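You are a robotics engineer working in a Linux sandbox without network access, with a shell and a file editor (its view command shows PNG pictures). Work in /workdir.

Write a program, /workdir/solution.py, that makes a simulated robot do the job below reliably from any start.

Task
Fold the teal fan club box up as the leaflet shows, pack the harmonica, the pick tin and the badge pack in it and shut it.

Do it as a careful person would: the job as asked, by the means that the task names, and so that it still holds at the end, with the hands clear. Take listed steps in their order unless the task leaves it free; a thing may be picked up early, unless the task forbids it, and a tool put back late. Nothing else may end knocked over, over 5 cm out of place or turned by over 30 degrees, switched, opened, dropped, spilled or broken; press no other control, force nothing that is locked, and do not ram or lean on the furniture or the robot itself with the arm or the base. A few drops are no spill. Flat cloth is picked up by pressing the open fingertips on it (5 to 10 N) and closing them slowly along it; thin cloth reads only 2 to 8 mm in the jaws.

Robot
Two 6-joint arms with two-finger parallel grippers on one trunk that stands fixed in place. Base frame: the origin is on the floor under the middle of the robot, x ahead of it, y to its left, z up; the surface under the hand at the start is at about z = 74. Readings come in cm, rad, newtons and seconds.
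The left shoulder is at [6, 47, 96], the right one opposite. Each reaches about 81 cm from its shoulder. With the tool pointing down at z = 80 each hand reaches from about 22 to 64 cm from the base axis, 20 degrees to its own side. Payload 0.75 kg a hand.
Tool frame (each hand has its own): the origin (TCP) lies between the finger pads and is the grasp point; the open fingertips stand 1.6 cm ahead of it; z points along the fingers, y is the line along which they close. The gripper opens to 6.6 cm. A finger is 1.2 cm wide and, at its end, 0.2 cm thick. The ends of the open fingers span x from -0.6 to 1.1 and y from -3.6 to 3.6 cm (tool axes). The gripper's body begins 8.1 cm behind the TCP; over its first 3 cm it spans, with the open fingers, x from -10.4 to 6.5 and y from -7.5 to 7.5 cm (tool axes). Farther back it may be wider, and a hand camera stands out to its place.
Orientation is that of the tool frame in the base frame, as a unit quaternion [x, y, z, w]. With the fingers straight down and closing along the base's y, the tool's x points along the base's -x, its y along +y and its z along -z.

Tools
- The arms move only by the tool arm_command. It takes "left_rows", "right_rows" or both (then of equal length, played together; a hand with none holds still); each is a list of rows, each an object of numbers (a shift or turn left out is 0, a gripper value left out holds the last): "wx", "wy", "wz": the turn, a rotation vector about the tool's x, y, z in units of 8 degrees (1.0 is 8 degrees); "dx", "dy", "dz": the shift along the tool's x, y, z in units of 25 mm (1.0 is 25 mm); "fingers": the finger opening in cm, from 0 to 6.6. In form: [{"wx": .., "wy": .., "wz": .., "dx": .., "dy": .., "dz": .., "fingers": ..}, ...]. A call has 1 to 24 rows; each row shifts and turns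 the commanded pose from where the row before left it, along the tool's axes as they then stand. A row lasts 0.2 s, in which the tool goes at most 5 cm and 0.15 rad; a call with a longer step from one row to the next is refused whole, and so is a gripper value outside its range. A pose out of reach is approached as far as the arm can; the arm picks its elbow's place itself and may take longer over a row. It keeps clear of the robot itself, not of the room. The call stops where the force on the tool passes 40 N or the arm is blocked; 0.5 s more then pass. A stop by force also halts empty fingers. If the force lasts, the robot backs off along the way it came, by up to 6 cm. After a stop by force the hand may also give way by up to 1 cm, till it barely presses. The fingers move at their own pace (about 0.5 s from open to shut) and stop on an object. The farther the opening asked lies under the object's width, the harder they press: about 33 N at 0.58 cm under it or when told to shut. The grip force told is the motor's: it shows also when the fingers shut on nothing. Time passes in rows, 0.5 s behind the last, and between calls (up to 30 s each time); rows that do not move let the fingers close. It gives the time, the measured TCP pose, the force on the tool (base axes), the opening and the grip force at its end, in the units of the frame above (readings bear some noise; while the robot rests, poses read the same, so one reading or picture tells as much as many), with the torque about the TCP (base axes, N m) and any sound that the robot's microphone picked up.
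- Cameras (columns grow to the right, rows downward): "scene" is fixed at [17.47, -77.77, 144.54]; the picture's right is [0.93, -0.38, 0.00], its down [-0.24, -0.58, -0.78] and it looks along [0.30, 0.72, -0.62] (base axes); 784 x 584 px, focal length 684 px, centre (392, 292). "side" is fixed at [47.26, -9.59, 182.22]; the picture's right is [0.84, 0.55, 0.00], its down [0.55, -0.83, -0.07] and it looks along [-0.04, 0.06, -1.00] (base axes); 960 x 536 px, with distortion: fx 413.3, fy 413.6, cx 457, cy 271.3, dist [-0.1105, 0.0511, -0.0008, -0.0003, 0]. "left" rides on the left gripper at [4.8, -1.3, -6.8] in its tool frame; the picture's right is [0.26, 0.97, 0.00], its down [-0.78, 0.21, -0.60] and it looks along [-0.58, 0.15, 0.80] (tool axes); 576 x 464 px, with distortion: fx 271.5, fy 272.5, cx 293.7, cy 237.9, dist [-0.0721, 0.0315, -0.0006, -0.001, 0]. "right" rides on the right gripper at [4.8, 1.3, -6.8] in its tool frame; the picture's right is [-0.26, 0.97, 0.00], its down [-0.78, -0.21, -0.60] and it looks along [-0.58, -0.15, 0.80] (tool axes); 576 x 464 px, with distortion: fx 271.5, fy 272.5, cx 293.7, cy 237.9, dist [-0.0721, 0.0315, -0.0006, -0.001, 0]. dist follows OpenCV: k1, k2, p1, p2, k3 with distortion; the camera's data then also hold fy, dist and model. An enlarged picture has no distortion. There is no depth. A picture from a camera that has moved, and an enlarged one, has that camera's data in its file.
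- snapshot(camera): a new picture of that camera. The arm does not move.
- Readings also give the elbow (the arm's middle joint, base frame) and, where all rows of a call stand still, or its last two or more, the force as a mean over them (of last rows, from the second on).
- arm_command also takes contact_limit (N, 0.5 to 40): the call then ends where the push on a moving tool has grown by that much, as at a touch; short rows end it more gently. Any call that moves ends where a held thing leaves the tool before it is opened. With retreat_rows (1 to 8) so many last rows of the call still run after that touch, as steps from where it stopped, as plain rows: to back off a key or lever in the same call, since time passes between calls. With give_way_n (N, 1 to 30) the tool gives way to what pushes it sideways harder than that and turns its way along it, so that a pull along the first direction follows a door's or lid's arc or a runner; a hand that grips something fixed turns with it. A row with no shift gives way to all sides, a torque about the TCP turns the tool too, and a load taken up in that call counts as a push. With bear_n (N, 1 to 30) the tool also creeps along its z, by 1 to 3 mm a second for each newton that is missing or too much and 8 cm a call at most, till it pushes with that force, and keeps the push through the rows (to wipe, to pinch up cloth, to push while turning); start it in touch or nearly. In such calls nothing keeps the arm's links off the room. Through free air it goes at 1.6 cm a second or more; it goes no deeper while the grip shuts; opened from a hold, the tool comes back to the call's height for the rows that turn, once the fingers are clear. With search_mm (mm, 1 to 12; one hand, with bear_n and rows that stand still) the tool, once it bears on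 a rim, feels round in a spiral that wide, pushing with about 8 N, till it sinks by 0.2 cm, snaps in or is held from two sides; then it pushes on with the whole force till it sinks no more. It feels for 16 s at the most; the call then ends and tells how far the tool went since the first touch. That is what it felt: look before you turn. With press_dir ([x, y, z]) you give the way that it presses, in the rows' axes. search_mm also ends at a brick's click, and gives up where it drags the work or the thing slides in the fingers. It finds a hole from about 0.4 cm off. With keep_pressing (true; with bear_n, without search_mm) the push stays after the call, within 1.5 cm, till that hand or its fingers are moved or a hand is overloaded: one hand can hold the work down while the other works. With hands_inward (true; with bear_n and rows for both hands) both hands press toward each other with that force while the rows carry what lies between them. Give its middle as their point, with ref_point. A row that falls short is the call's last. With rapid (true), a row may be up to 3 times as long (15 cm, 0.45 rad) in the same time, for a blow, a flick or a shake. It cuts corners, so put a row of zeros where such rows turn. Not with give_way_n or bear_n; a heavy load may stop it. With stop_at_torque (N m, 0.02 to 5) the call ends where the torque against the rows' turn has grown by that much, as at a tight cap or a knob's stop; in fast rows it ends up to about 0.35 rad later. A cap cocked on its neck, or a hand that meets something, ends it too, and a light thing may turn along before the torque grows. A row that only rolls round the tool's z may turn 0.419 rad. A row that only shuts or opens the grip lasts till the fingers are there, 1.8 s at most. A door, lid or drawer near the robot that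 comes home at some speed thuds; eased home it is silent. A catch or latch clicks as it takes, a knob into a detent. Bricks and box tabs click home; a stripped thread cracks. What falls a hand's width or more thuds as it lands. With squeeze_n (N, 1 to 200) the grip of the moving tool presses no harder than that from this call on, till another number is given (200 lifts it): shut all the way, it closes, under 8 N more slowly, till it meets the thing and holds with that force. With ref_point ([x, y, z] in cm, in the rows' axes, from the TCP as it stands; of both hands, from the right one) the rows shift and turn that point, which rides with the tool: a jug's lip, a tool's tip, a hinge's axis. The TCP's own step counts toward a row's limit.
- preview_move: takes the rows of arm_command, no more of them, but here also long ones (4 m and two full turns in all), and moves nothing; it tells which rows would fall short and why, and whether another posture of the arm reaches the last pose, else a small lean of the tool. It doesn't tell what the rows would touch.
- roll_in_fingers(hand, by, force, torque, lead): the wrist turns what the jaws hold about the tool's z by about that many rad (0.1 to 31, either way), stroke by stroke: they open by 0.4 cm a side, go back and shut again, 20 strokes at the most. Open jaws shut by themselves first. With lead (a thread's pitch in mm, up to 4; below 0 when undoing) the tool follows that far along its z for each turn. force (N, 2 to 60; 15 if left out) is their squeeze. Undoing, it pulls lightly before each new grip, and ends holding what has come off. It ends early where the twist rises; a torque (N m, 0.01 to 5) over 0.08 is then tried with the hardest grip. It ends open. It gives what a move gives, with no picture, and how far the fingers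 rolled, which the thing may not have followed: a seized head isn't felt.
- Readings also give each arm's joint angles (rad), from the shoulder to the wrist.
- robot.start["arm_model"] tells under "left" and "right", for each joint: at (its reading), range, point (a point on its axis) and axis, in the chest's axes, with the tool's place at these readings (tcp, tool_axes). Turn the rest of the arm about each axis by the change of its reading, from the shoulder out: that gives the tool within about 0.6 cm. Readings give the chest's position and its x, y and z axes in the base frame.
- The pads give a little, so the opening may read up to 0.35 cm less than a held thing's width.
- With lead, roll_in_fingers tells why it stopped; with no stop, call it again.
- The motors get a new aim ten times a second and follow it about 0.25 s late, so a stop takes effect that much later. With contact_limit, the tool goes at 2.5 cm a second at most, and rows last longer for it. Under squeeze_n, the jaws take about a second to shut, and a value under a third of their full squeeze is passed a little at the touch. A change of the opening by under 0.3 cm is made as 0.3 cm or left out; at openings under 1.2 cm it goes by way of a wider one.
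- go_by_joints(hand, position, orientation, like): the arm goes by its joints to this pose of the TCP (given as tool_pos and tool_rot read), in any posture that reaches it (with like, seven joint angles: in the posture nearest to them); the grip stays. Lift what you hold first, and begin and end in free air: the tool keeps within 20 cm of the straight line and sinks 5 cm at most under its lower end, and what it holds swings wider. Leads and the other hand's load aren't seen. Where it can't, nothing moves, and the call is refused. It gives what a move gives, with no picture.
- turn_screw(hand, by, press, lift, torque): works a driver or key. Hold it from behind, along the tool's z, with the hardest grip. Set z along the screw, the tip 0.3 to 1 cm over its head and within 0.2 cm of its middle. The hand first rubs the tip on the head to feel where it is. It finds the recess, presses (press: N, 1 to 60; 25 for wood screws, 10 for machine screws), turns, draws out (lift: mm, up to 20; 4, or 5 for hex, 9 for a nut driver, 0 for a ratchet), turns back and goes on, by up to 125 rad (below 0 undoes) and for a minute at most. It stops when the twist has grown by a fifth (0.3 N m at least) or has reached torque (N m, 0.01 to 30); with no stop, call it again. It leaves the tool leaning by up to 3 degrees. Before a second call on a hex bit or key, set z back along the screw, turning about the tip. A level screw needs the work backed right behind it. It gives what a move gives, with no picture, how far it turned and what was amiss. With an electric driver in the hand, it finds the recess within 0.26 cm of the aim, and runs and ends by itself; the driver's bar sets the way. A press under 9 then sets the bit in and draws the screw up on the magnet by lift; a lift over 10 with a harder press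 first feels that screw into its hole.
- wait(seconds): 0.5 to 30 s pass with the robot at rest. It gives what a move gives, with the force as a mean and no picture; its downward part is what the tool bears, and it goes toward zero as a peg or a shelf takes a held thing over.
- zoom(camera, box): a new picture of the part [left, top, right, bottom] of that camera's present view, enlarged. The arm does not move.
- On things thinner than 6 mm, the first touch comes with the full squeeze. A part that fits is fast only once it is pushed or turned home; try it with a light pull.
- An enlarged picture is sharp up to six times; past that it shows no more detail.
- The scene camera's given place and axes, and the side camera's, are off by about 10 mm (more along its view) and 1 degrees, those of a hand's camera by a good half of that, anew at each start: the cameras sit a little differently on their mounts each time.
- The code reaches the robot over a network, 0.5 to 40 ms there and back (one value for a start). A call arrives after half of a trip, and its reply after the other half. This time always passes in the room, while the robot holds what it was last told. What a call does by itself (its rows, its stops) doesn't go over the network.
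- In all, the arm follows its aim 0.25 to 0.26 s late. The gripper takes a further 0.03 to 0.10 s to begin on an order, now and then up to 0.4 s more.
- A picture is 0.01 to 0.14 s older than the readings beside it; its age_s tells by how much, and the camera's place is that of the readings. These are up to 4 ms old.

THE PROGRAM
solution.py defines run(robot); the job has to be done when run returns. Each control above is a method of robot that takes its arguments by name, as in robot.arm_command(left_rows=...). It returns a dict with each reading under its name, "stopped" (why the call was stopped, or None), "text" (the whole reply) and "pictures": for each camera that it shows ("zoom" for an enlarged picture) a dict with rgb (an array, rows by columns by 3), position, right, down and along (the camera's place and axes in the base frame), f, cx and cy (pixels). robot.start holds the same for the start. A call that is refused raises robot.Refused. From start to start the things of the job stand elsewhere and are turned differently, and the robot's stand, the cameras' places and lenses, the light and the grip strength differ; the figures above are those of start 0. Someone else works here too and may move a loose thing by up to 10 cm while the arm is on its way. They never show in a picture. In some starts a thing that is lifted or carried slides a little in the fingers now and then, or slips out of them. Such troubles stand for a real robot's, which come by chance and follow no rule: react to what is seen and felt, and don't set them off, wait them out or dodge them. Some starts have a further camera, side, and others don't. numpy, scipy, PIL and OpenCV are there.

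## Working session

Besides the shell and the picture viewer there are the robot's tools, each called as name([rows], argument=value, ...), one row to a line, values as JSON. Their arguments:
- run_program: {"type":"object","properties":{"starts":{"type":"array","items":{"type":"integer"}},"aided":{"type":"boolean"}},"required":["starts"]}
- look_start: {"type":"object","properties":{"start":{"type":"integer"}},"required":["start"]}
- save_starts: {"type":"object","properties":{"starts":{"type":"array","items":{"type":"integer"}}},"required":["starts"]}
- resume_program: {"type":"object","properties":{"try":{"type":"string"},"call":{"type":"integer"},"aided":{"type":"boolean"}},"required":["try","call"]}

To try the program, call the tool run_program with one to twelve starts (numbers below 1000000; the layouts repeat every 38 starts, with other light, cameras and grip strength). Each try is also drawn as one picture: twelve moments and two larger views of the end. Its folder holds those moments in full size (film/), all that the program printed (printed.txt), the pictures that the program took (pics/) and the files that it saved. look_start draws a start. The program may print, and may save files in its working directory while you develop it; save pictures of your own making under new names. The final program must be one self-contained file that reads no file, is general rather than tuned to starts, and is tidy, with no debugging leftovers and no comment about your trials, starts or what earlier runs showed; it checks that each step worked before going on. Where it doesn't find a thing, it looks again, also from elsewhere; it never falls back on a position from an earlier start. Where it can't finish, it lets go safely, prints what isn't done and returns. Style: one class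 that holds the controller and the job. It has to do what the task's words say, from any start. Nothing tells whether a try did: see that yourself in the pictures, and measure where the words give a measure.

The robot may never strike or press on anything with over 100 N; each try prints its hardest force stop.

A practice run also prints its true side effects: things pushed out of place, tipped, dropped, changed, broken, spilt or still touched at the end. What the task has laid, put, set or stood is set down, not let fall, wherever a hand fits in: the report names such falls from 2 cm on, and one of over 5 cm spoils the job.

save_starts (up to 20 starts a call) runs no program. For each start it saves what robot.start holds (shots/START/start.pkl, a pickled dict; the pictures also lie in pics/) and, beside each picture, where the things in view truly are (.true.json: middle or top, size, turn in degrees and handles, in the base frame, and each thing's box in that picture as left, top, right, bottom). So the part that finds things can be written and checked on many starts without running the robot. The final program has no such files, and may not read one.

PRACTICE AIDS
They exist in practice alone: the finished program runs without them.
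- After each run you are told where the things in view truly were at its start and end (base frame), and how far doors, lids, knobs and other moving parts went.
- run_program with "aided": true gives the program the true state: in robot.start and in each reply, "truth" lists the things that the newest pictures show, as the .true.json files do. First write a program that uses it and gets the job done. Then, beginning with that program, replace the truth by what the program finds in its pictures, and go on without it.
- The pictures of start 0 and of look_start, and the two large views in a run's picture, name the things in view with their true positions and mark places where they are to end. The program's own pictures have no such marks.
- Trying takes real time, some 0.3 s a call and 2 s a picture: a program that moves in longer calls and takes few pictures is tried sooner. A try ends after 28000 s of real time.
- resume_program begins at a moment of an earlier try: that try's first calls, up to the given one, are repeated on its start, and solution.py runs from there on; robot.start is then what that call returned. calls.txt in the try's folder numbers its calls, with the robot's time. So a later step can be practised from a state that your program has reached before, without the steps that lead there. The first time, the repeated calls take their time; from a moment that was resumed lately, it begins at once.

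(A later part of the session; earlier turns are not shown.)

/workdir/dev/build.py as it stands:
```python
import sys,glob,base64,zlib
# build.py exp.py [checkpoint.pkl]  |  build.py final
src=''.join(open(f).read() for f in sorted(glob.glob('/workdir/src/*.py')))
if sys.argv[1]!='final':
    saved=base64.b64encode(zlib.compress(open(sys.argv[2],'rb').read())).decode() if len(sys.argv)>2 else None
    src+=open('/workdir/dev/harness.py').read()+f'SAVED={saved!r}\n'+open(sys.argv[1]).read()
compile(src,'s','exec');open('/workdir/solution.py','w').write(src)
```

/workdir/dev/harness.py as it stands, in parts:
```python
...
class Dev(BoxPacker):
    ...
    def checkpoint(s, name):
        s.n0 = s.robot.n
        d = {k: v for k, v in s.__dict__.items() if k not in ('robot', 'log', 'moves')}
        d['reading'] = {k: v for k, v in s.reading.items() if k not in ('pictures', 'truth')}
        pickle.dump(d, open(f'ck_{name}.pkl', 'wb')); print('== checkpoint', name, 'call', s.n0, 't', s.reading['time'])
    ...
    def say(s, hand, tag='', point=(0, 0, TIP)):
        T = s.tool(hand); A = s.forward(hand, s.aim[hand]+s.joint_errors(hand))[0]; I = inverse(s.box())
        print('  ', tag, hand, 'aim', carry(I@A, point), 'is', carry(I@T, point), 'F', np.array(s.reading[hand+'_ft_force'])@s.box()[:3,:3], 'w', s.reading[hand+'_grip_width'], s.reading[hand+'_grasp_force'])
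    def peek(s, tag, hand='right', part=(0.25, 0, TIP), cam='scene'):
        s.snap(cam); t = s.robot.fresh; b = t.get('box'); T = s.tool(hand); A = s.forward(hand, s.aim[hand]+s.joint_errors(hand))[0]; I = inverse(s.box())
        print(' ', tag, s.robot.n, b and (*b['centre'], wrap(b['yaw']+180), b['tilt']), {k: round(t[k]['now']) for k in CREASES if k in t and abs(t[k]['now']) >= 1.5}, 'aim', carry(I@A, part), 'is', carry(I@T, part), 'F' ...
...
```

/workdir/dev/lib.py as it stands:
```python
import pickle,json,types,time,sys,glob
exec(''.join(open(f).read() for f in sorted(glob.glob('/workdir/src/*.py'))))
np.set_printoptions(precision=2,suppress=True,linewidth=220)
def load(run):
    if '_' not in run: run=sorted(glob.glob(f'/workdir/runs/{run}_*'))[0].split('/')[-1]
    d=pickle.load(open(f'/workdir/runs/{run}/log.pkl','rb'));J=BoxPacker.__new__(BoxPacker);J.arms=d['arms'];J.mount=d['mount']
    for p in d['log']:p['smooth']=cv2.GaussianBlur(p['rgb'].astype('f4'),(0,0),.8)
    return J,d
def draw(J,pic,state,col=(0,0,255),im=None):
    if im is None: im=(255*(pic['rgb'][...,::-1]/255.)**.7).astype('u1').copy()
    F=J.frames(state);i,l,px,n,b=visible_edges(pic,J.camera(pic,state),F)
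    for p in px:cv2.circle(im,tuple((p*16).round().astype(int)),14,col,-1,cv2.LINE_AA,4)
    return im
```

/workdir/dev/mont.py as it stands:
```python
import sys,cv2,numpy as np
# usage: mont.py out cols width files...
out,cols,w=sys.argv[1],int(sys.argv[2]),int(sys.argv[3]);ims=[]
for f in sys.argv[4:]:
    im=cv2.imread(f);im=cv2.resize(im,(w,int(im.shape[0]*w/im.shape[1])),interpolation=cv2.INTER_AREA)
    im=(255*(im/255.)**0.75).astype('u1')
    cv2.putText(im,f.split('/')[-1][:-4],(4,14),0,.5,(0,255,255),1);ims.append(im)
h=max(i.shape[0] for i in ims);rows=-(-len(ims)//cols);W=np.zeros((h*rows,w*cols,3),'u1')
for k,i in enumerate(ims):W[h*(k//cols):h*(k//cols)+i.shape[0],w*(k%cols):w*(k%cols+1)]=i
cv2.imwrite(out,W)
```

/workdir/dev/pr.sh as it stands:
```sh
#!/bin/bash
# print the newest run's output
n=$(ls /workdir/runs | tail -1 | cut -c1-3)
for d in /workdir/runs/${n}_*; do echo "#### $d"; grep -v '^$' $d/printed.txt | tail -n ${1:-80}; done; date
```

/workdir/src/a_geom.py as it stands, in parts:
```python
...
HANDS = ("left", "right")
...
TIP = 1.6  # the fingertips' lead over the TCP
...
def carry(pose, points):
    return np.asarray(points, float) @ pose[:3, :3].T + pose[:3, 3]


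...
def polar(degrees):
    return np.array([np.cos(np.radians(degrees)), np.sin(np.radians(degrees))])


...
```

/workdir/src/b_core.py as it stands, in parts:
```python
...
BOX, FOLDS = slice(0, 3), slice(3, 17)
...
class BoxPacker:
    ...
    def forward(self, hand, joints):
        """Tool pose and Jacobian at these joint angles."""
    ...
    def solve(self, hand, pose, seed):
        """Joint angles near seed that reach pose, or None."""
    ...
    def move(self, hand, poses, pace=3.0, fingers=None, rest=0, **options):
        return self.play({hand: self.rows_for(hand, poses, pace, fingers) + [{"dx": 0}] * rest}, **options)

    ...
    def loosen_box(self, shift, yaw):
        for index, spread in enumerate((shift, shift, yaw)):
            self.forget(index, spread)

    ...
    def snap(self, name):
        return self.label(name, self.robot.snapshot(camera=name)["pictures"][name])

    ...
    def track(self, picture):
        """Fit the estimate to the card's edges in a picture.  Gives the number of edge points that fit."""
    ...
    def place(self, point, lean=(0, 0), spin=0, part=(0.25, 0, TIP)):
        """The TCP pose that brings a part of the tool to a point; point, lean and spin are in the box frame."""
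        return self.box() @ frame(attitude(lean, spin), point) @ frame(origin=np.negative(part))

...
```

View /workdir/start0/pics/000_scene.png

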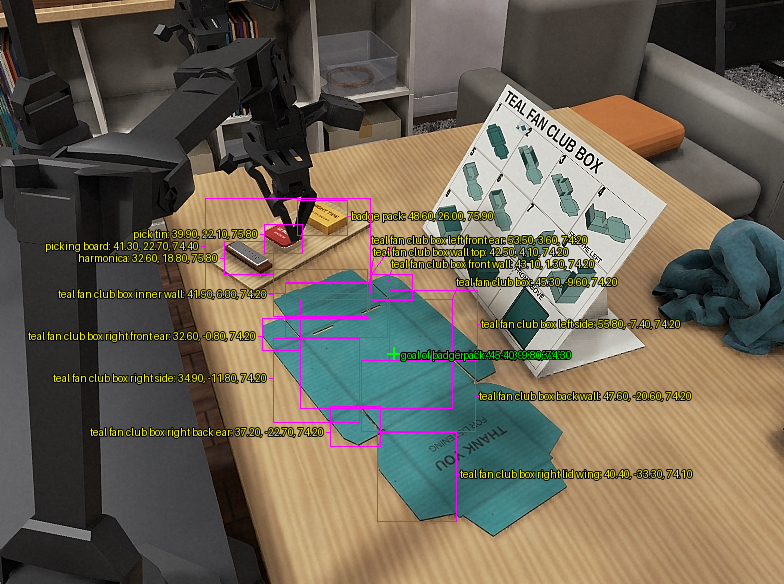

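```bash
cd /workdir && ls runs/003_start3/pics pics runs/008_start2 runs/008_start2/pics; cat shots/2/pics/000_scene.true.json | python3 -c "
import json,sys
for t in json.load(sys.stdin)['things']: print(t)"
```

```text
pics:

runs/003_start3/pics:
000_left.json
000_left.png
000_right.json
000_right.png
000_scene.json
000_scene.png
000_side.json
000_side.png
001_zoom.json
001_zoom.png
002_zoom.json
002_zoom.png
003_zoom.json
003_zoom.png
004_zoom.json
004_zoom.png
005_zoom.json
005_zoom.png
006_zoom.json
006_zoom.png

runs/008_start2:
calls.txt
film
film.png
log.pkl
pics
printed.txt
solution.py

runs/008_start2/pics:
041_scene.json
041_scene.png
042_right.json
042_right.png
047_scene.json
047_scene.png
049_scene.json
049_scene.png
050_right.json
050_right.png
052_scene.json
052_scene.png
054_scene.json
054_scene.png
056_scene.json
056_scene.png
058_scene.json
058_scene.png
060_scene.json
060_scene.png
062_scene.json
062_scene.png
064_scene.json
064_scene.png
066_scene.json
066_scene.png
068_scene.json
068_scene.png
070_scene.json
070_scene.png
072_scene.json
072_scene.png
078_scene.json
078_scene.png
080_scene.json
080_scene.png
081_right.json
081_right.png
083_scene.json
083_scene.png
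085_scene.json
085_scene.png
087_scene.json
087_scene.png
089_scene.json
089_scene.png
091_scene.json
091_scene.png
{'name': 'teal fan club box', 'centre': [39.8, -9.8, 74.1], 'size': [16.3, 17.3, 0.3], 'yaw': 174.0, 'tilt': 0, 'foot_top_z': [74.0, 74.3], 'box': [330, 278, 454, 369]}
{'name': 'harmonica', 'centre': [49.1, 19.6, 75.8], 'size': [10.2, 2.7, 1.9], 'yaw': 95.0, 'tilt': 0, 'foot_top_z': [74.9, 76.8], 'box': [367, 189, 401, 221]}
{'name': 'teal fan club box inside', 'top': [39.8, -9.9, 74.3], 'size': [13.6, 13.6], 'yaw': 174.0}
{'name': 'pick tin', 'centre': [41.1, 18.8, 75.8], 'size': [6.2, 4.6, 1.9], 'yaw': 95.0, 'tilt': 0, 'foot_top_z': [74.9, 76.8], 'box': [330, 200, 362, 228]}
{'name': 'badge pack', 'centre': [31.6, 18.0, 75.9], 'size': [8.5, 5.0, 2.0], 'yaw': 95.0, 'tilt': 0, 'foot_top_z': [74.9, 76.9], 'box': [279, 207, 320, 245]}
{'name': 'teal fan club box right side', 'centre': [29.2, -8.7, 74.1], 'moves': 'turns', 'axis': [0.1, 1.0, 0.0], 'pivot': [31.7, -9.0, 74.1], 'now': -0.0, 'shut_open': [90.0, 0.0], 'box': [301, 294, 349, 374]}
{'name': 'teal fan club box right front ear', 'centre': [30.3, 2.5, 74.1], 'handles': [[31.0, 4.7, 74.1]], 'moves': 'turns', 'axis': [1.0, -0.1, 0.0], 'pivot': [30.0, -0.4, 74.1], 'now': -0.0, 'shut_open': [90.0, 0.0], 'box': [299, 272, 328, 298]}
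{'name': 'teal fan club box right back ear', 'centre': [28.1, -19.8, 74.1], 'handles': [[28.3, -22.0, 74.1]], 'moves': 'turns', 'axis': [-1.0, 0.1, 0.0], 'pivot': [28.3, -17.0, 74.1], 'now': 0.0, 'shut_open': [90.0, 0.0], 'box': [317, 367, 354, 403]}
{'name': 'picking board', 'centre': [39.6, 18.7, 74.4], 'size': [14.0, 28.0, 0.9], 'yaw': 95.0, 'tilt': 0, 'foot_top_z': [74.0, 74.9], 'box': [259, 187, 419, 262]}
{'name': 'teal fan club box front wall', 'centre': [40.9, 1.3, 74.1], 'moves': 'turns', 'axis': [1.0, -0.1, 0.0], 'pivot': [40.7, -1.2, 74.1], 'now': -0.0, 'shut_open': [90.0, 0.0], 'box': [324, 260, 422, 293]}
{'name': 'teal fan club box back wall', 'centre': [38.7, -20.9, 74.1], 'moves': 'turns', 'axis': [-1.0, 0.1, 0.0], 'pivot': [39.0, -18.4, 74.1], 'now': -0.0, 'shut_open': [90.0, 0.0], 'box': [349, 349, 465, 396]}
{'name': 'teal fan club box wall top', 'centre': [41.2, 4.2, 74.1], 'moves': 'turns', 'axis': [1.0, -0.1, 0.0], 'pivot': [41.2, 3.8, 74.1], 'now': -0.0, 'shut_open': [90.0, 0.0], 'box': [326, 258, 413, 273]}
{'name': 'teal fan club box inner wall', 'centre': [41.5, 7.0, 74.1], 'handles': [[41.6, 8.6, 74.1]], 'moves': 'turns', 'axis': [1.0, -0.1, 0.0], 'pivot': [41.2, 4.5, 74.1], 'now': 0.0, 'shut_open': [90.0, 0.0], 'box': [324, 242, 412, 271]}
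{'name': 'teal fan club box left side', 'centre': [50.4, -10.8, 74.1], 'moves': 'turns', 'axis': [-0.1, -1.0, 0.0], 'pivot': [47.9, -10.6, 74.1], 'now': -0.0, 'shut_open': [90.0, 0.0], 'box': [423, 274, 484, 349]}
{'name': 'teal fan club box right lid wing', 'centre': [28.0, -30.9, 74.1], 'handles': [[26.5, -31.9, 74.1]], 'moves': 'turns', 'axis': [0.1, 1.0, 0.0], 'pivot': [30.0, -30.7, 74.1], 'now': 0.0, 'shut_open': [90.0, 0.0], 'box': [337, 398, 384, 494]}
{'name': 'teal fan club box left front ear', 'centre': [51.5, 0.4, 74.1], 'handles': [[50.7, 2.7, 74.1]], 'moves': 'turns', 'axis': [1.0, -0.1, 0.0], 'pivot': [51.3, -2.6, 74.1], 'now': -0.0, 'shut_open': [90.0, 0.0], 'box': [415, 254, 449, 278]}
```

```bash
cd /workdir && python3 dev/mont.py /tmp/m.png 3 520 runs/003_start3/pics/00[1-6]_zoom.png && cat runs/008_start2/printed.txt | grep -v '^$' | head -50
```

```text
264 203 [ 40.65 -10.17  -5.66]
   NOTE call 34 right hand out of reach, approached as far as the arm can: row 18 (row 18: joint 6 at its end (1 is at the shoulder); short by 2.7 cm and 0.017 rad)
    right aim [-14.19  -2.88   9.8 ] is [-14.17  -2.87   9.82] F [0.41 0.94 3.4 ] w 6.59 0.1
   NOTE call 35 right hand out of reach, approached as far as the arm can: row 3 (row 3: joint 6 at its end (1 is at the shoulder); short by 0.8 cm and 0.017 rad)
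    right aim [-14.15  -2.7    8.72] is [-14.17  -2.64   8.73] F [0.22 1.83 2.4 ] w 6.59 0.1
   NOTE call 36 right hand out of reach, approached as far as the arm can: row 6 (row 6: joint 6 at its end (1 is at the shoulder); short by 0.4 cm and 0.017 rad)
  u13.2 37 (40.2, -10.3, 74.1, -6.0, 0) {} aim [-13.67  -2.62   7.75] is [-13.66  -2.63   7.75] F [-0.  0.  2.]
   NOTE call 38 right hand out of reach, approached as far as the arm can: row 7 (row 7: joint 6 at its end (1 is at the shoulder); short by 0.4 cm and 0.017 rad)
  u12.8 39 (40.2, -10.3, 74.1, -6.0, 0) {} aim [-13.18  -2.5    6.36] is [-13.13  -2.53   6.33] F [1. 2. 2.]
   NOTE call 41 right hand out of reach, approached as far as the arm can: row 4 (row 4: joint 6 at its end (1 is at the shoulder); short by 0.5 cm and 0.017 rad)
  15 42 (40.2, -10.3, 74.1, -6.0, 0) {} aim [-12.84  -2.54   5.61] is [-12.85  -2.57   5.57] F [-1. -0.  2.]
   NOTE call 43 right hand out of reach, approached as far as the arm can: row 2 (row 2: joint 6 at its end (1 is at the shoulder); short by 0.8 cm and 0.017 rad)
  push30 44 (40.2, -10.3, 74.1, -6.0, 0) {} aim [-12.8   -2.39   5.21] is [-12.8   -2.38   5.15] F [-1. -0.  2.]
   NOTE call 45 right hand out of reach, approached as far as the arm can: row 3 (row 3: joint 6 at its end (1 is at the shoulder); short by 0.8 cm and 0.017 rad)
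  back 46 (40.2, -10.4, 74.1, -6.0, 0) {} aim [-12.1   -2.74   4.36] is [-12.1   -2.74   4.33] F [-2. -2.  2.]
   NOTE call 47 right hand out of reach, approached as far as the arm can: row 2 (row 2: joint 6 at its end (1 is at the shoulder); short by 0.8 cm and 0.017 rad)
  push60 48 (40.2, -10.4, 74.1, -6.0, 0) {} aim [-12.14  -2.81   3.85] is [-12.1   -2.77   3.91] F [-2. -5.  2.]
   NOTE call 49 right hand out of reach, approached as far as the arm can: row 4 (row 4: joint 6 at its end (1 is at the shoulder); short by 1.4 cm and 0.017 rad)
  back 50 (40.2, -10.4, 74.1, -6.0, 0) {} aim [-9.78 -2.44  4.31] is [-9.78 -2.43  4.28] F [-3. -3.  2.]
   NOTE call 51 right hand out of reach, approached as far as the arm can: row 2 (row 2: joint 6 at its end (1 is at the shoulder); short by 0.9 cm and 0.017 rad)
  push90 52 (40.2, -10.4, 74.1, -6.0, 0) {} aim [-9.74 -2.42  4.32] is [-9.75 -2.38  4.28] F [-1. -3.  2.]
   NOTE call 53 right hand out of reach, approached as far as the arm can: row 7 (row 7: joint 6 at its end (1 is at the shoulder); short by 1.3 cm and 0.017 rad)
  back 54 (40.2, -10.4, 74.1, -6.0, 0) {} aim [-9.9  -2.35  4.24] is [-9.89 -2.37  4.23] F [ 2.  5. -2.]
   NOTE call 55 right hand out of reach, approached as far as the arm can: row 2 (row 2: joint 6 at its end (1 is at the shoulder); short by 0.9 cm and 0.017 rad)
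  push120 56 (40.2, -10.4, 74.1, -6.0, 0) {} aim [-10.36  -2.33   4.11] is [-10.33  -2.27   4.15] F [ 2.  5. -2.]
   NOTE call 57 right hand out of reach, approached as far as the arm can: row 13 (row 13: joint 6 at its end (1 is at the shoulder); short by 1.3 cm and 0.017 rad)
  back 58 (40.2, -10.4, 74.1, -6.0, 0) {} aim [-9.93 -2.86  4.24] is [-9.97 -2.8   4.25] F [ 3.  6. -4.]
  push140 60 (40.3, -10.4, 74.1, -6.0, 0) {} aim [-4.93 -3.    2.7 ] is [-6.09 -1.72  4.07] F [-8. -6.  2.]
  back 62 (40.3, -10.4, 74.1, -6.0, 0) {} aim [-9.59 -3.    3.95] is [-9.55 -2.4   4.77] F [ 4.  7. -2.]
    right aim [14.2 -3.   2. ] is [14.53 -2.47  3.68] F [2.55 0.65 2.8 ] w 6.59 0.0
    right aim [14.2  -3.   -0.35] is [14.51 -2.44  1.04] F [2.4  1.14 0.9 ] w 6.59 0.0
  u13.2 67 (40.3, -10.4, 74.1, -6.0, 0) {} aim [13.2  -3.   -0.35] is [13.32 -2.26  0.62] F [ 8.  7. -3.]
  u12.8 69 (40.3, -10.4, 74.1, -6.0, 0) {} aim [12.8  -3.   -0.35] is [12.9  -2.22  0.63] F [13. 10. -4.]
  15 72 (40.3, -10.4, 74.1, -6.0, 0) {} aim [12.64 -3.    1.2 ] is [12.67 -2.3   2.21] F [11. 10. -4.]
  push45 74 (40.3, -10.4, 74.1, -6.0, 0) {} aim [11.4  -3.    3.25] is [11.35 -2.38  4.27] F [10.  9. -2.]
  back 76 (40.3, -10.4, 74.1, -6.0, 0) {} aim [12.33 -3.    0.37] is [12.39 -2.26  1.87] F [-8. -7.  2.]
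  push90 78 (40.3, -10.4, 74.1, -6.0, 0) {} aim [ 8.15 -3.    4.2 ] is [ 8.17 -2.32  5.22] F [ 9.  8. -1.]
  back 80 (40.3, -10.4, 74.1, -6.0, 0) {} aim [12.1  -3.    1.44] is [12.28 -2.39  2.92] F [-11.  -8.   0.]
```

View /tmp/m.png

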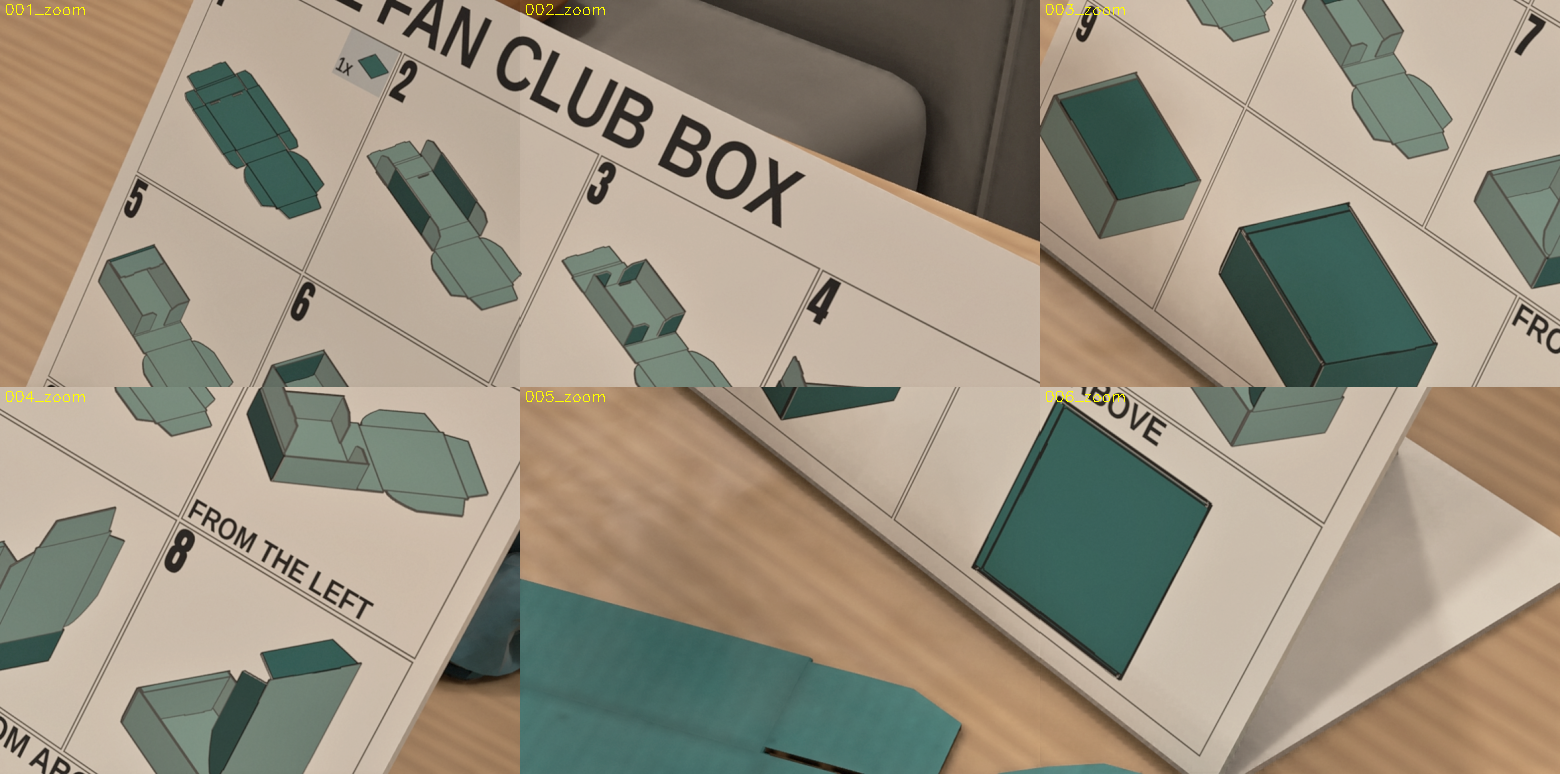

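```bash
cd /workdir && python3 - <<'E'
import pickle,numpy as np
d=pickle.load(open('shots/2/start.pkl','rb'))
print(d['arm_model']['right']['range'],d['arm_model']['left']['range'])
print(np.round(d['arm_model']['right']['point'],1),np.round(d['arm_model']['right']['axis'],2),d['arm_model']['right']['tcp'])
E
cat > dev/e2.py <<'E'
def experiment(j):
    j.loosen_box(1,2);print(j.track(j.snap('scene')),j.track(j.snap('right')),j.state[BOX])
    for sg,l0 in((-1,10),(1,8)):
        f=(0.25,sg*3.3,TIP);P=lambda u,w,l=l0:j.place((sg*u,-5.5,w),(-sg*l,10),-90,f)
        j.move('right',[P(14.2,12),P(14.2,2)]);j.say('right','',f)
        j.move('right',[P(14.2,-.35)],pace=.7);j.say('right','',f)
        for u in(13.2,12.8):
            j.move('right',[P(u,-.35)],pace=.3);j.peek(f'u{u}',part=f)
        j.snap('right')
        arc=lambda a,r:P(8.15+r*polar(a)[0],r*polar(a)[1])
        j.move('right',[arc(a,4.65) for a in(5,10,15)],pace=.4);j.peek('15',part=f)
        for top in((30,60,90,120,140) if sg<0 else (45,90)):
            j.move('right',[arc(a,4.2 if top>45 else 4.6) for a in range(max(15,top-70),top+1,10)],pace=.8);j.peek(f'push{top}',part=f)
            j.move('right',[arc(a,4.2) for a in range(top,max(top-71,4),-10)]+[arc(max(top-70,5),4.2)],pace=.8);j.peek(f'back',part=f)
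        j.move('right',[P(14,12)])
E
python3 dev/build.py dev/e2.py runs/007_start2/ck_held.pkl && python3 dev/mock.py 2
```

```text
[[-3.05433, 3.05433], [-1.81514, 1.22173], [0.0, 0.0], [0.03491, 3.10669], [-3.05433, 3.05433], [-1.8326, 2.19911], [-3.05433, 3.05433]] [[-3.05433, 3.05433], [-1.81514, 1.22173], [0.0, 0.0], [0.03491, 3.10669], [-3.05433, 3.05433], [-1.8326, 2.19911], [-3.05433, 3.05433]]
[[  6.  -47.   -4.8]
 [  6.  -47.    0. ]
 [  6.  -47.    0. ]
 [ 13.4 -33.8  26.6]
 [ 23.1 -16.3  28.2]
 [ 27.9  -7.6  29. ]
 [ 27.8  -7.8  18.5]] [[ 0.    0.    1.  ]
 [-0.87  0.49  0.  ]
 [ 0.    0.    0.  ]
 [-0.87  0.49  0.  ]
 [ 0.48  0.87  0.08]
 [-0.87  0.49  0.  ]
 [-0.01 -0.01 -1.  ]] [27.71, -7.91, 9.01]
MOCK call 35 hands/stand/table [4.74 0.99 2.92]
MOCK call 41 hands/stand/table [3.18 2.87 2.92]
MOCK call 43 hands/stand/table [2.67 3.33 2.92]
MOCK call 45 hands/stand/table [2.21 2.82 2.92]
MOCK call 47 hands/stand/table [1.47 3.62 2.92]
MOCK call 49 hands/stand/table [1.5  2.82 2.92]
MOCK call 51 hands/stand/table [1.45 3.53 2.92]
MOCK call 53 hands/stand/table [1.51 3.23 2.92]
MOCK call 55 hands/stand/table [0.67 4.58 2.92]
MOCK call 57 hands/stand/table [0.67 5.28 2.92]
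MOCK call 59 hands/stand/table [0.67 6.53 2.92]
MOCK call 61 hands/stand/table [0.63 6.98 2.92]
MOCK call 63 hands/stand/table [3.41 6.76 2.92]
ok 81 48
```

```bash
cd /workdir && cat > dev/e2.py <<'E'
def experiment(j):
    j.move('left',[j.place((0,5,5),(10,-30),-90),j.place((0,6.5,4),(10,-30),0)])
    j.move('left',[j.place((0,6.5,-.35),(10,-30),0)],pace=.7);j.say('left')
    j.loosen_box(1,2);print(j.track(j.snap('scene')),j.track(j.snap('right')),j.state[BOX])
    j.checkpoint('held2')
    for sg,l0 in((-1,10),(1,8)):
        f=(0.25,sg*3.3,TIP);P=lambda u,w,l=l0:j.place((sg*u,-5,w),(-sg*l,10),-90,f)
        j.move('right',[P(14.2,12),P(14.2,2)]);j.say('right','',f)
        j.move('right',[P(14.2,-.35)],pace=.7);j.say('right','',f)
        for u in(13.2,12.8):
            j.move('right',[P(u,-.35)],pace=.3);j.peek(f'u{u}',part=f)
        j.snap('right')
        arc=lambda a,r:P(8.15+r*polar(a)[0],r*polar(a)[1])
        j.move('right',[arc(a,4.65) for a in(5,10,15)],pace=.4);j.peek('15',part=f)
        for top in((30,60,90,120,140) if sg<0 else (45,90)):
            j.move('right',[arc(a,4.2 if top>45 else 4.6) for a in range(max(15,top-70),top+1,10)],pace=.8);j.peek(f'push{top}',part=f)
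            j.move('right',[arc(a,4.2) for a in range(top,max(top-71,4),-10)]+[arc(max(top-70,5),4.2)],pace=.8);j.peek(f'back',part=f)
        j.move('right',[P(14,12)])
E
python3 dev/build.py dev/e2.py runs/007_start2/ck_held.pkl && python3 dev/mock.py 2
```

```text
== checkpoint held2 call 35 t 5.4
MOCK call 37 hands/stand/table [6.89 1.04 2.95]
ok 83 54
```

resume_program(try="007_start2", call=31, aided=true)

```text
start 2: the program ran to its end; ended at 109 s after 52 calls; force stops 0; side effects: w box is still touched; picture: runs/009_start2/film.png
truly, at the start (base frame, cm): teal fan club box middle [39.8, -9.8, 74.1], turned 174.0 degrees; harmonica middle [49.1, 19.6, 75.8], turned 95.0 degrees; teal fan club box inside top [39.8, -9.9, 74.3], turned 174.0 degrees; pick tin middle [41.1, 18.8, 75.8], turned 95.0 degrees; badge pack middle [31.6, 18.0, 75.9], turned 95.0 degrees; teal fan club box right side middle [29.2, -8.7, 74.1], turned to -0.0 degrees (shut 90.0, open 0.0); teal fan club box right front ear middle [30.3, 2.5, 74.1], turned to -0.0 degrees (shut 90.0, open 0.0); teal fan club box right back ear middle [28.1, -19.8, 74.1], turned to 0.0 degrees (shut 90.0, open 0.0); picking board middle [39.6, 18.7, 74.4], turned 95.0 degrees; teal fan club box front wall middle [40.9, 1.3, 74.1], turned to -0.0 degrees (shut 90.0, open 0.0); teal fan club box back wall middle [38.7, -20.9, 74.1], turned to -0.0 degrees (shut 90.0, open 0.0); teal fan club box wall top middle [41.2, 4.2, 74.1], turned to -0.0 degrees (shut 90.0, open 0.0); teal fan club box inner wall middle [41.5, 7.0, 74.1], turned to 0.0 degrees (shut 90.0, open 0.0); teal fan club box left side middle [50.4, -10.8, 74.1], turned to -0.0 degrees (shut 90.0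, open 0.0); teal fan club box right lid wing middle [28.0, -30.9, 74.1], turned to 0.0 degrees (shut 90.0, open 0.0); teal fan club box left front ear middle [51.5, 0.4, 74.1], turned to -0.0 degrees (shut 90.0, open 0.0)
truly, at the end (base frame, cm): teal fan club box middle [40.3, -10.7, 74.2], turned 173.0 degrees; harmonica middle [49.1, 19.6, 75.8], turned 95.0 degrees; teal fan club box inside top [40.3, -10.9, 74.3], turned 173.0 degrees; badge pack middle [31.6, 18.0, 75.9], turned 95.0 degrees; teal fan club box front wall middle [41.7, 0.4, 74.2], turned to 0.0 degrees (shut 90.0, open 0.0); teal fan club box wall top middle [42.0, 3.2, 74.2], turned to -0.0 degrees (shut 90.0, open 0.0); teal fan club box inner wall middle [42.4, 6.0, 74.2], turned to -0.0 degrees (shut 90.0, open 0.0); teal fan club box right front ear middle [31.1, 1.7, 74.2], turned to 0.0 degrees (shut 90.0, open 0.0); teal fan club box left front ear middle [52.3, -0.9, 74.2], turned to 0.0 degrees (shut 90.0, open 0.0); teal fan club box right side middle [29.7, -9.4, 74.2], turned to 0.0 degrees (shut 90.0, open 0.0); teal fan club box left side middle [50.9, -12.0, 74.2], turned to 1.3 degrees (shut 90.0, open 0.0); teal fan club box left back ear middle [49.5, -23.1, 74.2], turned to 0.0 degrees (shut 90.0, open 0.0); teal fan club box back wall middle [39.0, -21.8, 74.2], turned to -0.1 degrees (shut 90.0, open 0.0); picking board middle [39.6, 18.7, 74.4], turned 95.0 degrees; teal fan club box right back ear middle [28.4, -20.5, 74.2], turned to 0.1 degrees (shut 90.0, open 0.0); teal fan club box left lid wing middle [47.2, -33.9, 74.2], turned to 0.0 degrees (shut 90.0, open 0.0)
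truly, parts that move: teal fan club box right side turns from 90 (shut) to 0 (open) degrees: -0 at the start, -0 to -0 on the way, 0 at the end; teal fan club box right front ear turns from 90 (shut) to 0 (open) degrees: -0 at the start, -0 to -0 on the way, 0 at the end; teal fan club box right back ear turns from 90 (shut) to 0 (open) degrees: 0 at the start, 0 to 0.1 on the way, 0.1 at the end; teal fan club box front wall turns from 90 (shut) to 0 (open) degrees: -0 at the start, -0 to -0 on the way, 0 at the end; teal fan club box back wall turns from 90 (shut) to 0 (open) degrees: -0 at the start, -0.1 to -0 on the way, -0.1 at the end; teal fan club box wall top turns from 90 (shut) to 0 (open) degrees: -0 at the start, -0 to -0 on the way, -0 at the end; teal fan club box inner wall turns from 90 (shut) to 0 (open) degrees: 0 at the start, 0 to 0 on the way, -0 at the end; teal fan club box left side turns from 90 (shut) to 0 (open) degrees: -0 at the start, -0 to 1.3 on the way, 1.3 at the end
```

```bash
cd /workdir && dev/pr.sh
```

```text
#### /workdir/runs/009_start2
    left aim [ 0.25  6.51 -0.31] is [0.45 6.39 0.44] F [-6.99  7.08 10.1 ] w 0.0 21.0
262 207 [ 40.8  -10.45  -5.8 ]
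== checkpoint held2 call 35 t 58.5
    right aim [-14.2  -5.    2. ] is [-14.33  -4.93   2.11] F [-0.24  1.38  1.6 ] w 6.59 0.1
    right aim [-14.2   -5.    -0.35] is [-14.36  -4.97   0.  ] F [-3.54 -5.69 17.5 ] w 6.59 0.1
  u13.2 39 (40.3, -10.6, 74.1, -6.0, 0) {} aim [-13.2   -5.    -0.35] is [-14.4   -4.95  -0.02] F [-13. -13.  20.]
  u12.8 41 (40.3, -10.6, 74.1, -6.0, 0) {} aim [-12.8   -5.    -0.35] is [-14.39  -4.93  -0.03] F [-15. -15.  24.]
  15 44 (40.4, -10.6, 74.1, -6.0, 0) {} aim [-12.64  -5.     1.2 ] is [-12.68  -5.15   0.93] F [-1. -0. -5.]
  push30 46 (40.4, -10.6, 74.1, -6.0, 0) {} aim [-12.32  -5.     1.94] is [-12.43  -5.18   1.66] F [-1. -0. -5.]
  back 48 (40.4, -10.6, 74.1, -6.0, 0) {} aim [-12.34  -5.     0.37] is [-12.29  -4.99   0.44] F [1. 2. 2.]
  push60 50 (40.4, -10.6, 74.1, -6.0, 0) {} aim [-10.56  -5.     3.44] is [-10.77  -5.13   3.07] F [-0. -0. -5.]
  back 52 (40.5, -10.6, 74.1, -6.0, 0) {} aim [-12.34  -5.     0.37] is [-12.23  -4.98   0.44] F [1. 1. 2.]
  push90 54 (40.5, -10.6, 74.1, -6.0, 0) {} aim [-8.15 -5.    4.2 ] is [-8.2  -5.17  4.25] F [-4. -4.  2.]
  back 56 (40.5, -10.6, 74.1, -6.0, 0) {} aim [-12.1   -5.     1.44] is [-11.97  -5.1    1.52] F [1. 1. 2.]
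  push120 58 (40.5, -10.6, 74.1, -6.0, 0) {} aim [-6.05 -5.    3.64] is [-6.1  -5.01  3.67] F [-4. -4.  1.]
  back 60 (40.5, -10.7, 74.1, -6.0, 0) {} aim [-10.85  -5.     3.22] is [-10.85  -5.05   3.05] F [ 2.  4. -1.]
  push140 62 (40.5, -10.7, 74.1, -6.0, 0) {} aim [-4.93 -5.    2.7 ] is [-4.99 -5.12  2.67] F [-4. -3.  2.]
  back 64 (40.5, -10.7, 74.1, -6.0, 0) {} aim [-9.59 -5.    3.95] is [-9.58 -5.18  3.78] F [ 5.  6. -3.]
    right aim [14.2 -5.   2. ] is [14.4  -5.26  2.03] F [1.48 1.26 1.5 ] w 6.59 0.0
    right aim [14.2  -5.   -0.35] is [14.35 -5.29 -0.1 ] F [-0.99 -1.11  7.3 ] w 6.55 0.0
  u13.2 69 (40.5, -10.7, 74.1, -6.0, 0) {} aim [13.2  -5.   -0.35] is [13.9  -5.46 -0.1 ] F [12.  7. -1.]
  u12.8 71 (40.5, -10.7, 74.1, -6.0, 0) {} aim [12.8  -5.   -0.35] is [13.61 -5.53 -0.12] F [11.  6. -0.]
  15 74 (40.3, -10.7, 74.2, -7.0, 0) {} aim [12.64 -5.    1.2 ] is [12.54 -5.23  0.68] F [ 7.  6. -4.]
  push45 76 (40.3, -10.7, 74.2, -7.0, 0) {} aim [11.4  -5.    3.25] is [11.54 -5.21  2.75] F [ 9.  6. -4.]
  back 78 (40.3, -10.7, 74.2, -7.0, 0) {} aim [12.33 -5.    0.37] is [12.31 -5.18  0.46] F [-7. -6.  3.]
  push90 80 (40.3, -10.7, 74.2, -7.0, 0) {} aim [ 8.15 -5.    4.2 ] is [ 8.1  -5.08  3.79] F [ 8.  6. -4.]
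  back 82 (40.3, -10.7, 74.2, -7.0, 0) {} aim [12.1  -5.    1.44] is [12.31 -5.17  1.41] F [-8. -5.  1.]
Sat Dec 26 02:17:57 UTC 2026
```

```bash
cd /workdir && cat > dev/kp.py <<'E'
exec(open('/workdir/dev/lib.py').read())
rows={h:[] for h in HANDS}
for run in sys.argv[1:]:
    J,d=load(run)
    for n,h,aim,lead,q,T,C,ft in d['moves']:
        qc=J.solve(h,C,q)
        if qc is None: continue
        Jm=J.forward(h,q)[1].copy();Jm[:3]/=100
        tau=Jm.T@np.array(ft)
        wrist = carry(J.forward(h, q)[0], [0, 0, -14]) - J.arms[h]["points"][1]
        rows[h].append(np.r_[n,qc-q,tau,np.hypot(*wrist[:2])/50,q])
for h in HANDS:
    A=np.array(rows[h]);print(h,len(A))
    for k in range(6):
        X_=np.column_stack([A[:,7+k],np.ones(len(A)),A[:,13]][:3 if k==1 else 2]);c,*_=np.linalg.lstsq(X_,A[:,1+k],rcond=None)
        print(k,'Kp',-1/c[0],'offs deg',np.degrees(c[1:]),'res deg',np.degrees(np.std(X_@c-A[:,1+k])).round(3),'spread',np.degrees(np.std(A[:,1+k])).round(3))
A=np.array(rows['right'])
for r in A[-26:]:print(int(r[0]),np.degrees(r[1:7]),r[7:13])
E
python3 dev/kp.py 007_start2 009_start2 006_start0
```

```text
Traceback (most recent call last):
  File "/workdir/dev/kp.py", line 9, in <module>
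    tau=Jm.T@np.array(ft)
        ~~~~^~~~~~~~~~~~~
ValueError: matmul: Input operand 1 has a mismatch in its core dimension 0, with gufunc signature (n?,k),(k,m?)->(n?,m?) (size 3 is different from 6)
```

```bash
cd /workdir && python3 - <<'E'
import pickle
d=pickle.load(open('shots/2/start.pkl','rb'))
print({k:type(v).__name__ for k,v in d.items()})
d=pickle.load(open('runs/009_start2/log.pkl','rb'))
print(d['moves'][3][-1], d['log'][3]['reading'])
E
head -c 1500 runs/009_start2/calls.txt
```

```text
{'stopped': 'NoneType', 'text': 'str', 'time': 'float', 'left_tool_pos': 'list', 'left_tool_rot': 'list', 'left_ft_force': 'list', 'left_ft_torque': 'list', 'left_grip_width': 'float', 'left_grasp_force': 'float', 'left_joint angles': 'list', 'left_elbow': 'list', 'right_tool_pos': 'list', 'right_tool_rot': 'list', 'right_ft_force': 'list', 'right_ft_torque': 'list', 'right_grip_width': 'float', 'right_grasp_force': 'float', 'right_joint angles': 'list', 'right_elbow': 'list', 'chest position': 'list', 'chest axes': 'list', 'pictures': 'dict', 'arm_model': 'dict'}
[-4.1, -5.3, 17.5, -0.19, 0.72, 0.13] {'stopped': None, 'time': 66.9, 'left_tool_pos': [40.47, -2.67, 75.35], 'left_tool_rot': [0.074, 0.962, -0.254, 0.073], 'left_ft_force': [-3.4, 3.5, 7.4], 'left_ft_torque': [0.03, 0.16, -0.08], 'left_grip_width': 0.0, 'left_grasp_force': 21.2, 'left_joint angles': [0.887, 0.888, 0.0, 1.314, 0.506, 0.51, 0.34], 'left_elbow': [23.11, 26.0, 110.29], 'right_tool_pos': [28.8, -15.29, 76.12], 'right_tool_rot': [0.728, 0.678, 0.099, 0.01], 'right_ft_force': [-16.3, -13.4, 24.4], 'right_ft_torque': [0.07, 0.96, 0.39], 'right_grip_width': 6.59, 'right_grasp_force': 0.2, 'right_joint angles': [0.981, 0.447, 0.0, 2.094, -0.159, 0.415, 2.761], 'right_elbow': [16.2, -31.79, 120.49], "right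 joints allow a turn about the tool's z of": [0.175, -5.76], 'chest position': [-0.06, -0.01, 96.0], 'chest axes': [[1.0, 0.0, 0.0006], [0.0, 1.0, 0.0001], [-0.0006, -0.0001, 1.0]]}
1 1.5 s go_by_joints
2 2.2 s go_by_joints
3 3.8 s arm_command
4 6.1 s arm_command
5 6.1 s snapshot
6 8.9 s arm_command
7 9.0 s snapshot
8 12.8 s arm_command
9 12.8 s snapshot
10 16.2 s arm_command
11 16.3 s snapshot
12 19.1 s arm_command
13 19.1 s snapshot
14 23.3 s arm_command
15 23.3 s snapshot
16 23.5 s snapshot
17 26.6 s arm_command
18 29.3 s arm_command
19 29.4 s snapshot
20 32.4 s arm_command
21 32.4 s snapshot
22 36.9 s arm_command
23 36.9 s snapshot
24 40.1 s arm_command
25 40.1 s snapshot
26 44.6 s arm_command
27 44.6 s snapshot
28 44.7 s snapshot
29 47.5 s arm_command
30 51.2 s arm_command
31 52.9 s arm_command
32 56.6 s arm_command
33 58.5 s arm_command
34 58.5 s snapshot
35 58.6 s snapshot
36 63.3 s arm_command
37 64.6 s arm_command
38 65.9 s arm_command
39 65.9 s snapshot
40 66.9 s arm_command
41 66.9 s snapshot
42 66.9 s snapshot
43 68.7 s arm_command
44 68.7 s snapshot
45 69.8 s arm_command
46 69.8 s snapshot
47 71.2 s arm_command
48 71.2 s snapshot
49 72.8 s arm_command
50 72.8 s snapshot
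51 74.9 s arm_command
52 74.9 s snapshot
53 77.3 s arm_command
54 77.3 s snapshot
55 79.7 s arm_command
56 79.7 s snapshot
57 82.2 s arm_command
58 82.3 s snapshot
59 84.6 s arm_command
60 84.6 s snapshot
61 87.0 s arm_command
62 87.0 s snapshot
63 89.4 s arm_command
64 89.4 s snapshot
65 90.7 s arm_command
66 93.7 s arm_command
67 95.0 s arm_command
68 96.3 s arm_command
69 96.3 s snapshot
70 97.2 s arm_command
71 97.3 s snapshot
72 97.3 s snapshot
73 99.0 s arm_command
74 9
```

```bash
cd /workdir && sed -i 's/        if qc is None: continue/        if qc is None or len(ft)<6: continue/' dev/kp.py && sed -i 's/^    A=np.array(rows\[h\]);print(h,len(A))/    A=np.array(rows[h]);print(h,len(A))\n    if len(A)<5: continue/' dev/kp.py && python3 dev/kp.py 009_start2
```

```text
left 2
right 26
0 Kp 68.84050648479003 offs deg [0.14] res deg 0.212 spread 0.663
1 Kp 208.01716945592128 offs deg [ 1.03 -2.23] res deg 0.654 spread 0.922
2 Kp 315.4001030255563 offs deg [-0.61] res deg 0.208 spread 0.457
3 Kp 71.24708072233108 offs deg [-0.04] res deg 0.247 spread 0.289
4 Kp 613.1450776842033 offs deg [0.01] res deg 0.218 spread 0.258
5 Kp 18.240617050868945 offs deg [0.13] res deg 0.419 spread 0.472
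36 [-0.06  0.05 -0.35 -0.15  0.11  0.33] [ 0.3  -0.69 -0.7   0.08 -0.16  0.04]
37 [-0.06  0.44 -0.34 -0.64 -0.5   1.13] [ 0.22 -4.92 -0.1   0.14  1.09 -0.07]
38 [-1.7   0.67 -1.48 -0.56 -0.35  0.96] [ 2.17 -4.07  3.76  0.59  2.6  -0.18]
40 [-2.26  0.77 -1.59 -0.6  -0.63  1.15] [ 2.51 -5.04  4.38  0.67  3.21 -0.25]
43 [-0.08 -1.5  -0.81 -0.05  0.19 -0.2 ] [ 0.26  1.85  1.18  0.06  0.11 -0.03]
45 [-0.12 -1.61 -0.84  0.06  0.16 -0.37] [ 0.17  1.84  1.18  0.04  0.1  -0.03]
47 [ 0.22 -0.02 -0.37  0.31  0.24 -0.52] [ 0.17 -0.87 -1.12  0.06 -0.3   0.05]
49 [-0.37 -1.59 -0.84  0.5   0.11 -0.9 ] [ 0.12  1.79  1.09  0.02  0.06 -0.04]
51 [ 0.39 -0.13 -0.2  -0.61  0.12  0.46] [-0.14 -1.2  -1.1  -0.03 -0.33  0.02]
53 [-0.15  0.02 -1.18  0.1   0.34 -0.07] [ 0.38 -0.03  1.84  0.11  0.92 -0.01]
55 [ 0.47  0.03 -0.4  -0.42  0.17  0.43] [-0.16 -0.7  -0.72  0.01 -0.1   0.04]
57 [-0.11 -0.17 -0.84 -0.22  0.1  -0.  ] [ 0.3   0.43  2.05 -0.01  0.94 -0.09]
59 [ 0.22 -0.83 -0.17 -0.22  0.05  0.07] [ 0.15 -0.25 -1.48  0.05 -0.67  0.03]
61 [-0.16 -0.27 -0.83  0.28 -0.35 -0.24] [ 0.39  0.13  1.66 -0.    1.04 -0.08]
63 [ 0.3  -1.46 -0.19 -0.11 -0.13  0.42] [-0.15  0.2  -2.2  -0.03 -1.17  0.04]
65 [ 0.17 -1.39 -0.96 -0.24  0.11  0.2 ] [-0.02  1.51  0.91  0.07 -0.06  0.03]
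66 [ 0.19 -0.29 -0.33  0.05 -0.13  0.2 ] [ 0.07 -0.97 -0.84  0.07 -0.19  0.  ]
67 [ 0.19  0.09 -0.71  0.04 -0.16  0.22] [-0.1  -3.52 -1.32  0.06  0.46 -0.  ]
68 [ 1.   -1.5  -0.13 -0.01  0.25  0.7 ] [-0.97 -2.38 -4.42 -0.01 -2.7  -0.1 ]
70 [ 1.13 -1.5  -0.02 -0.02  0.23  0.77] [-1.12 -2.27 -4.03 -0.06 -2.4  -0.06]
73 [ 0.26 -2.05 -0.37 -0.04  0.34  0.35] [ 0.17  0.13 -2.33  0.21 -2.08 -0.04]
75 [ 0.41 -2.32  0.29 -0.01 -0.27  0.31] [-0.84 -0.07 -2.77 -0.05 -2.31 -0.01]
77 [-0.1  -0.08 -1.24  0.1  -0.05 -0.05] [ 0.18  0.46  2.58 -0.26  2.01 -0.04]
79 [ 0.18 -1.95 -0.17  0.06  0.02  0.32] [-0.46  0.46 -2.25 -0.06 -1.77 -0.07]
81 [ 0.05 -0.44 -0.65  0.25 -0.17  0.03] [ 0.8   1.28  2.9  -0.09  1.75  0.  ]
83 [-0.09 -2.15 -0.96 -0.17  0.34  0.22] [ 0.17  1.33  0.61 -0.02 -0.21  0.  ]
```

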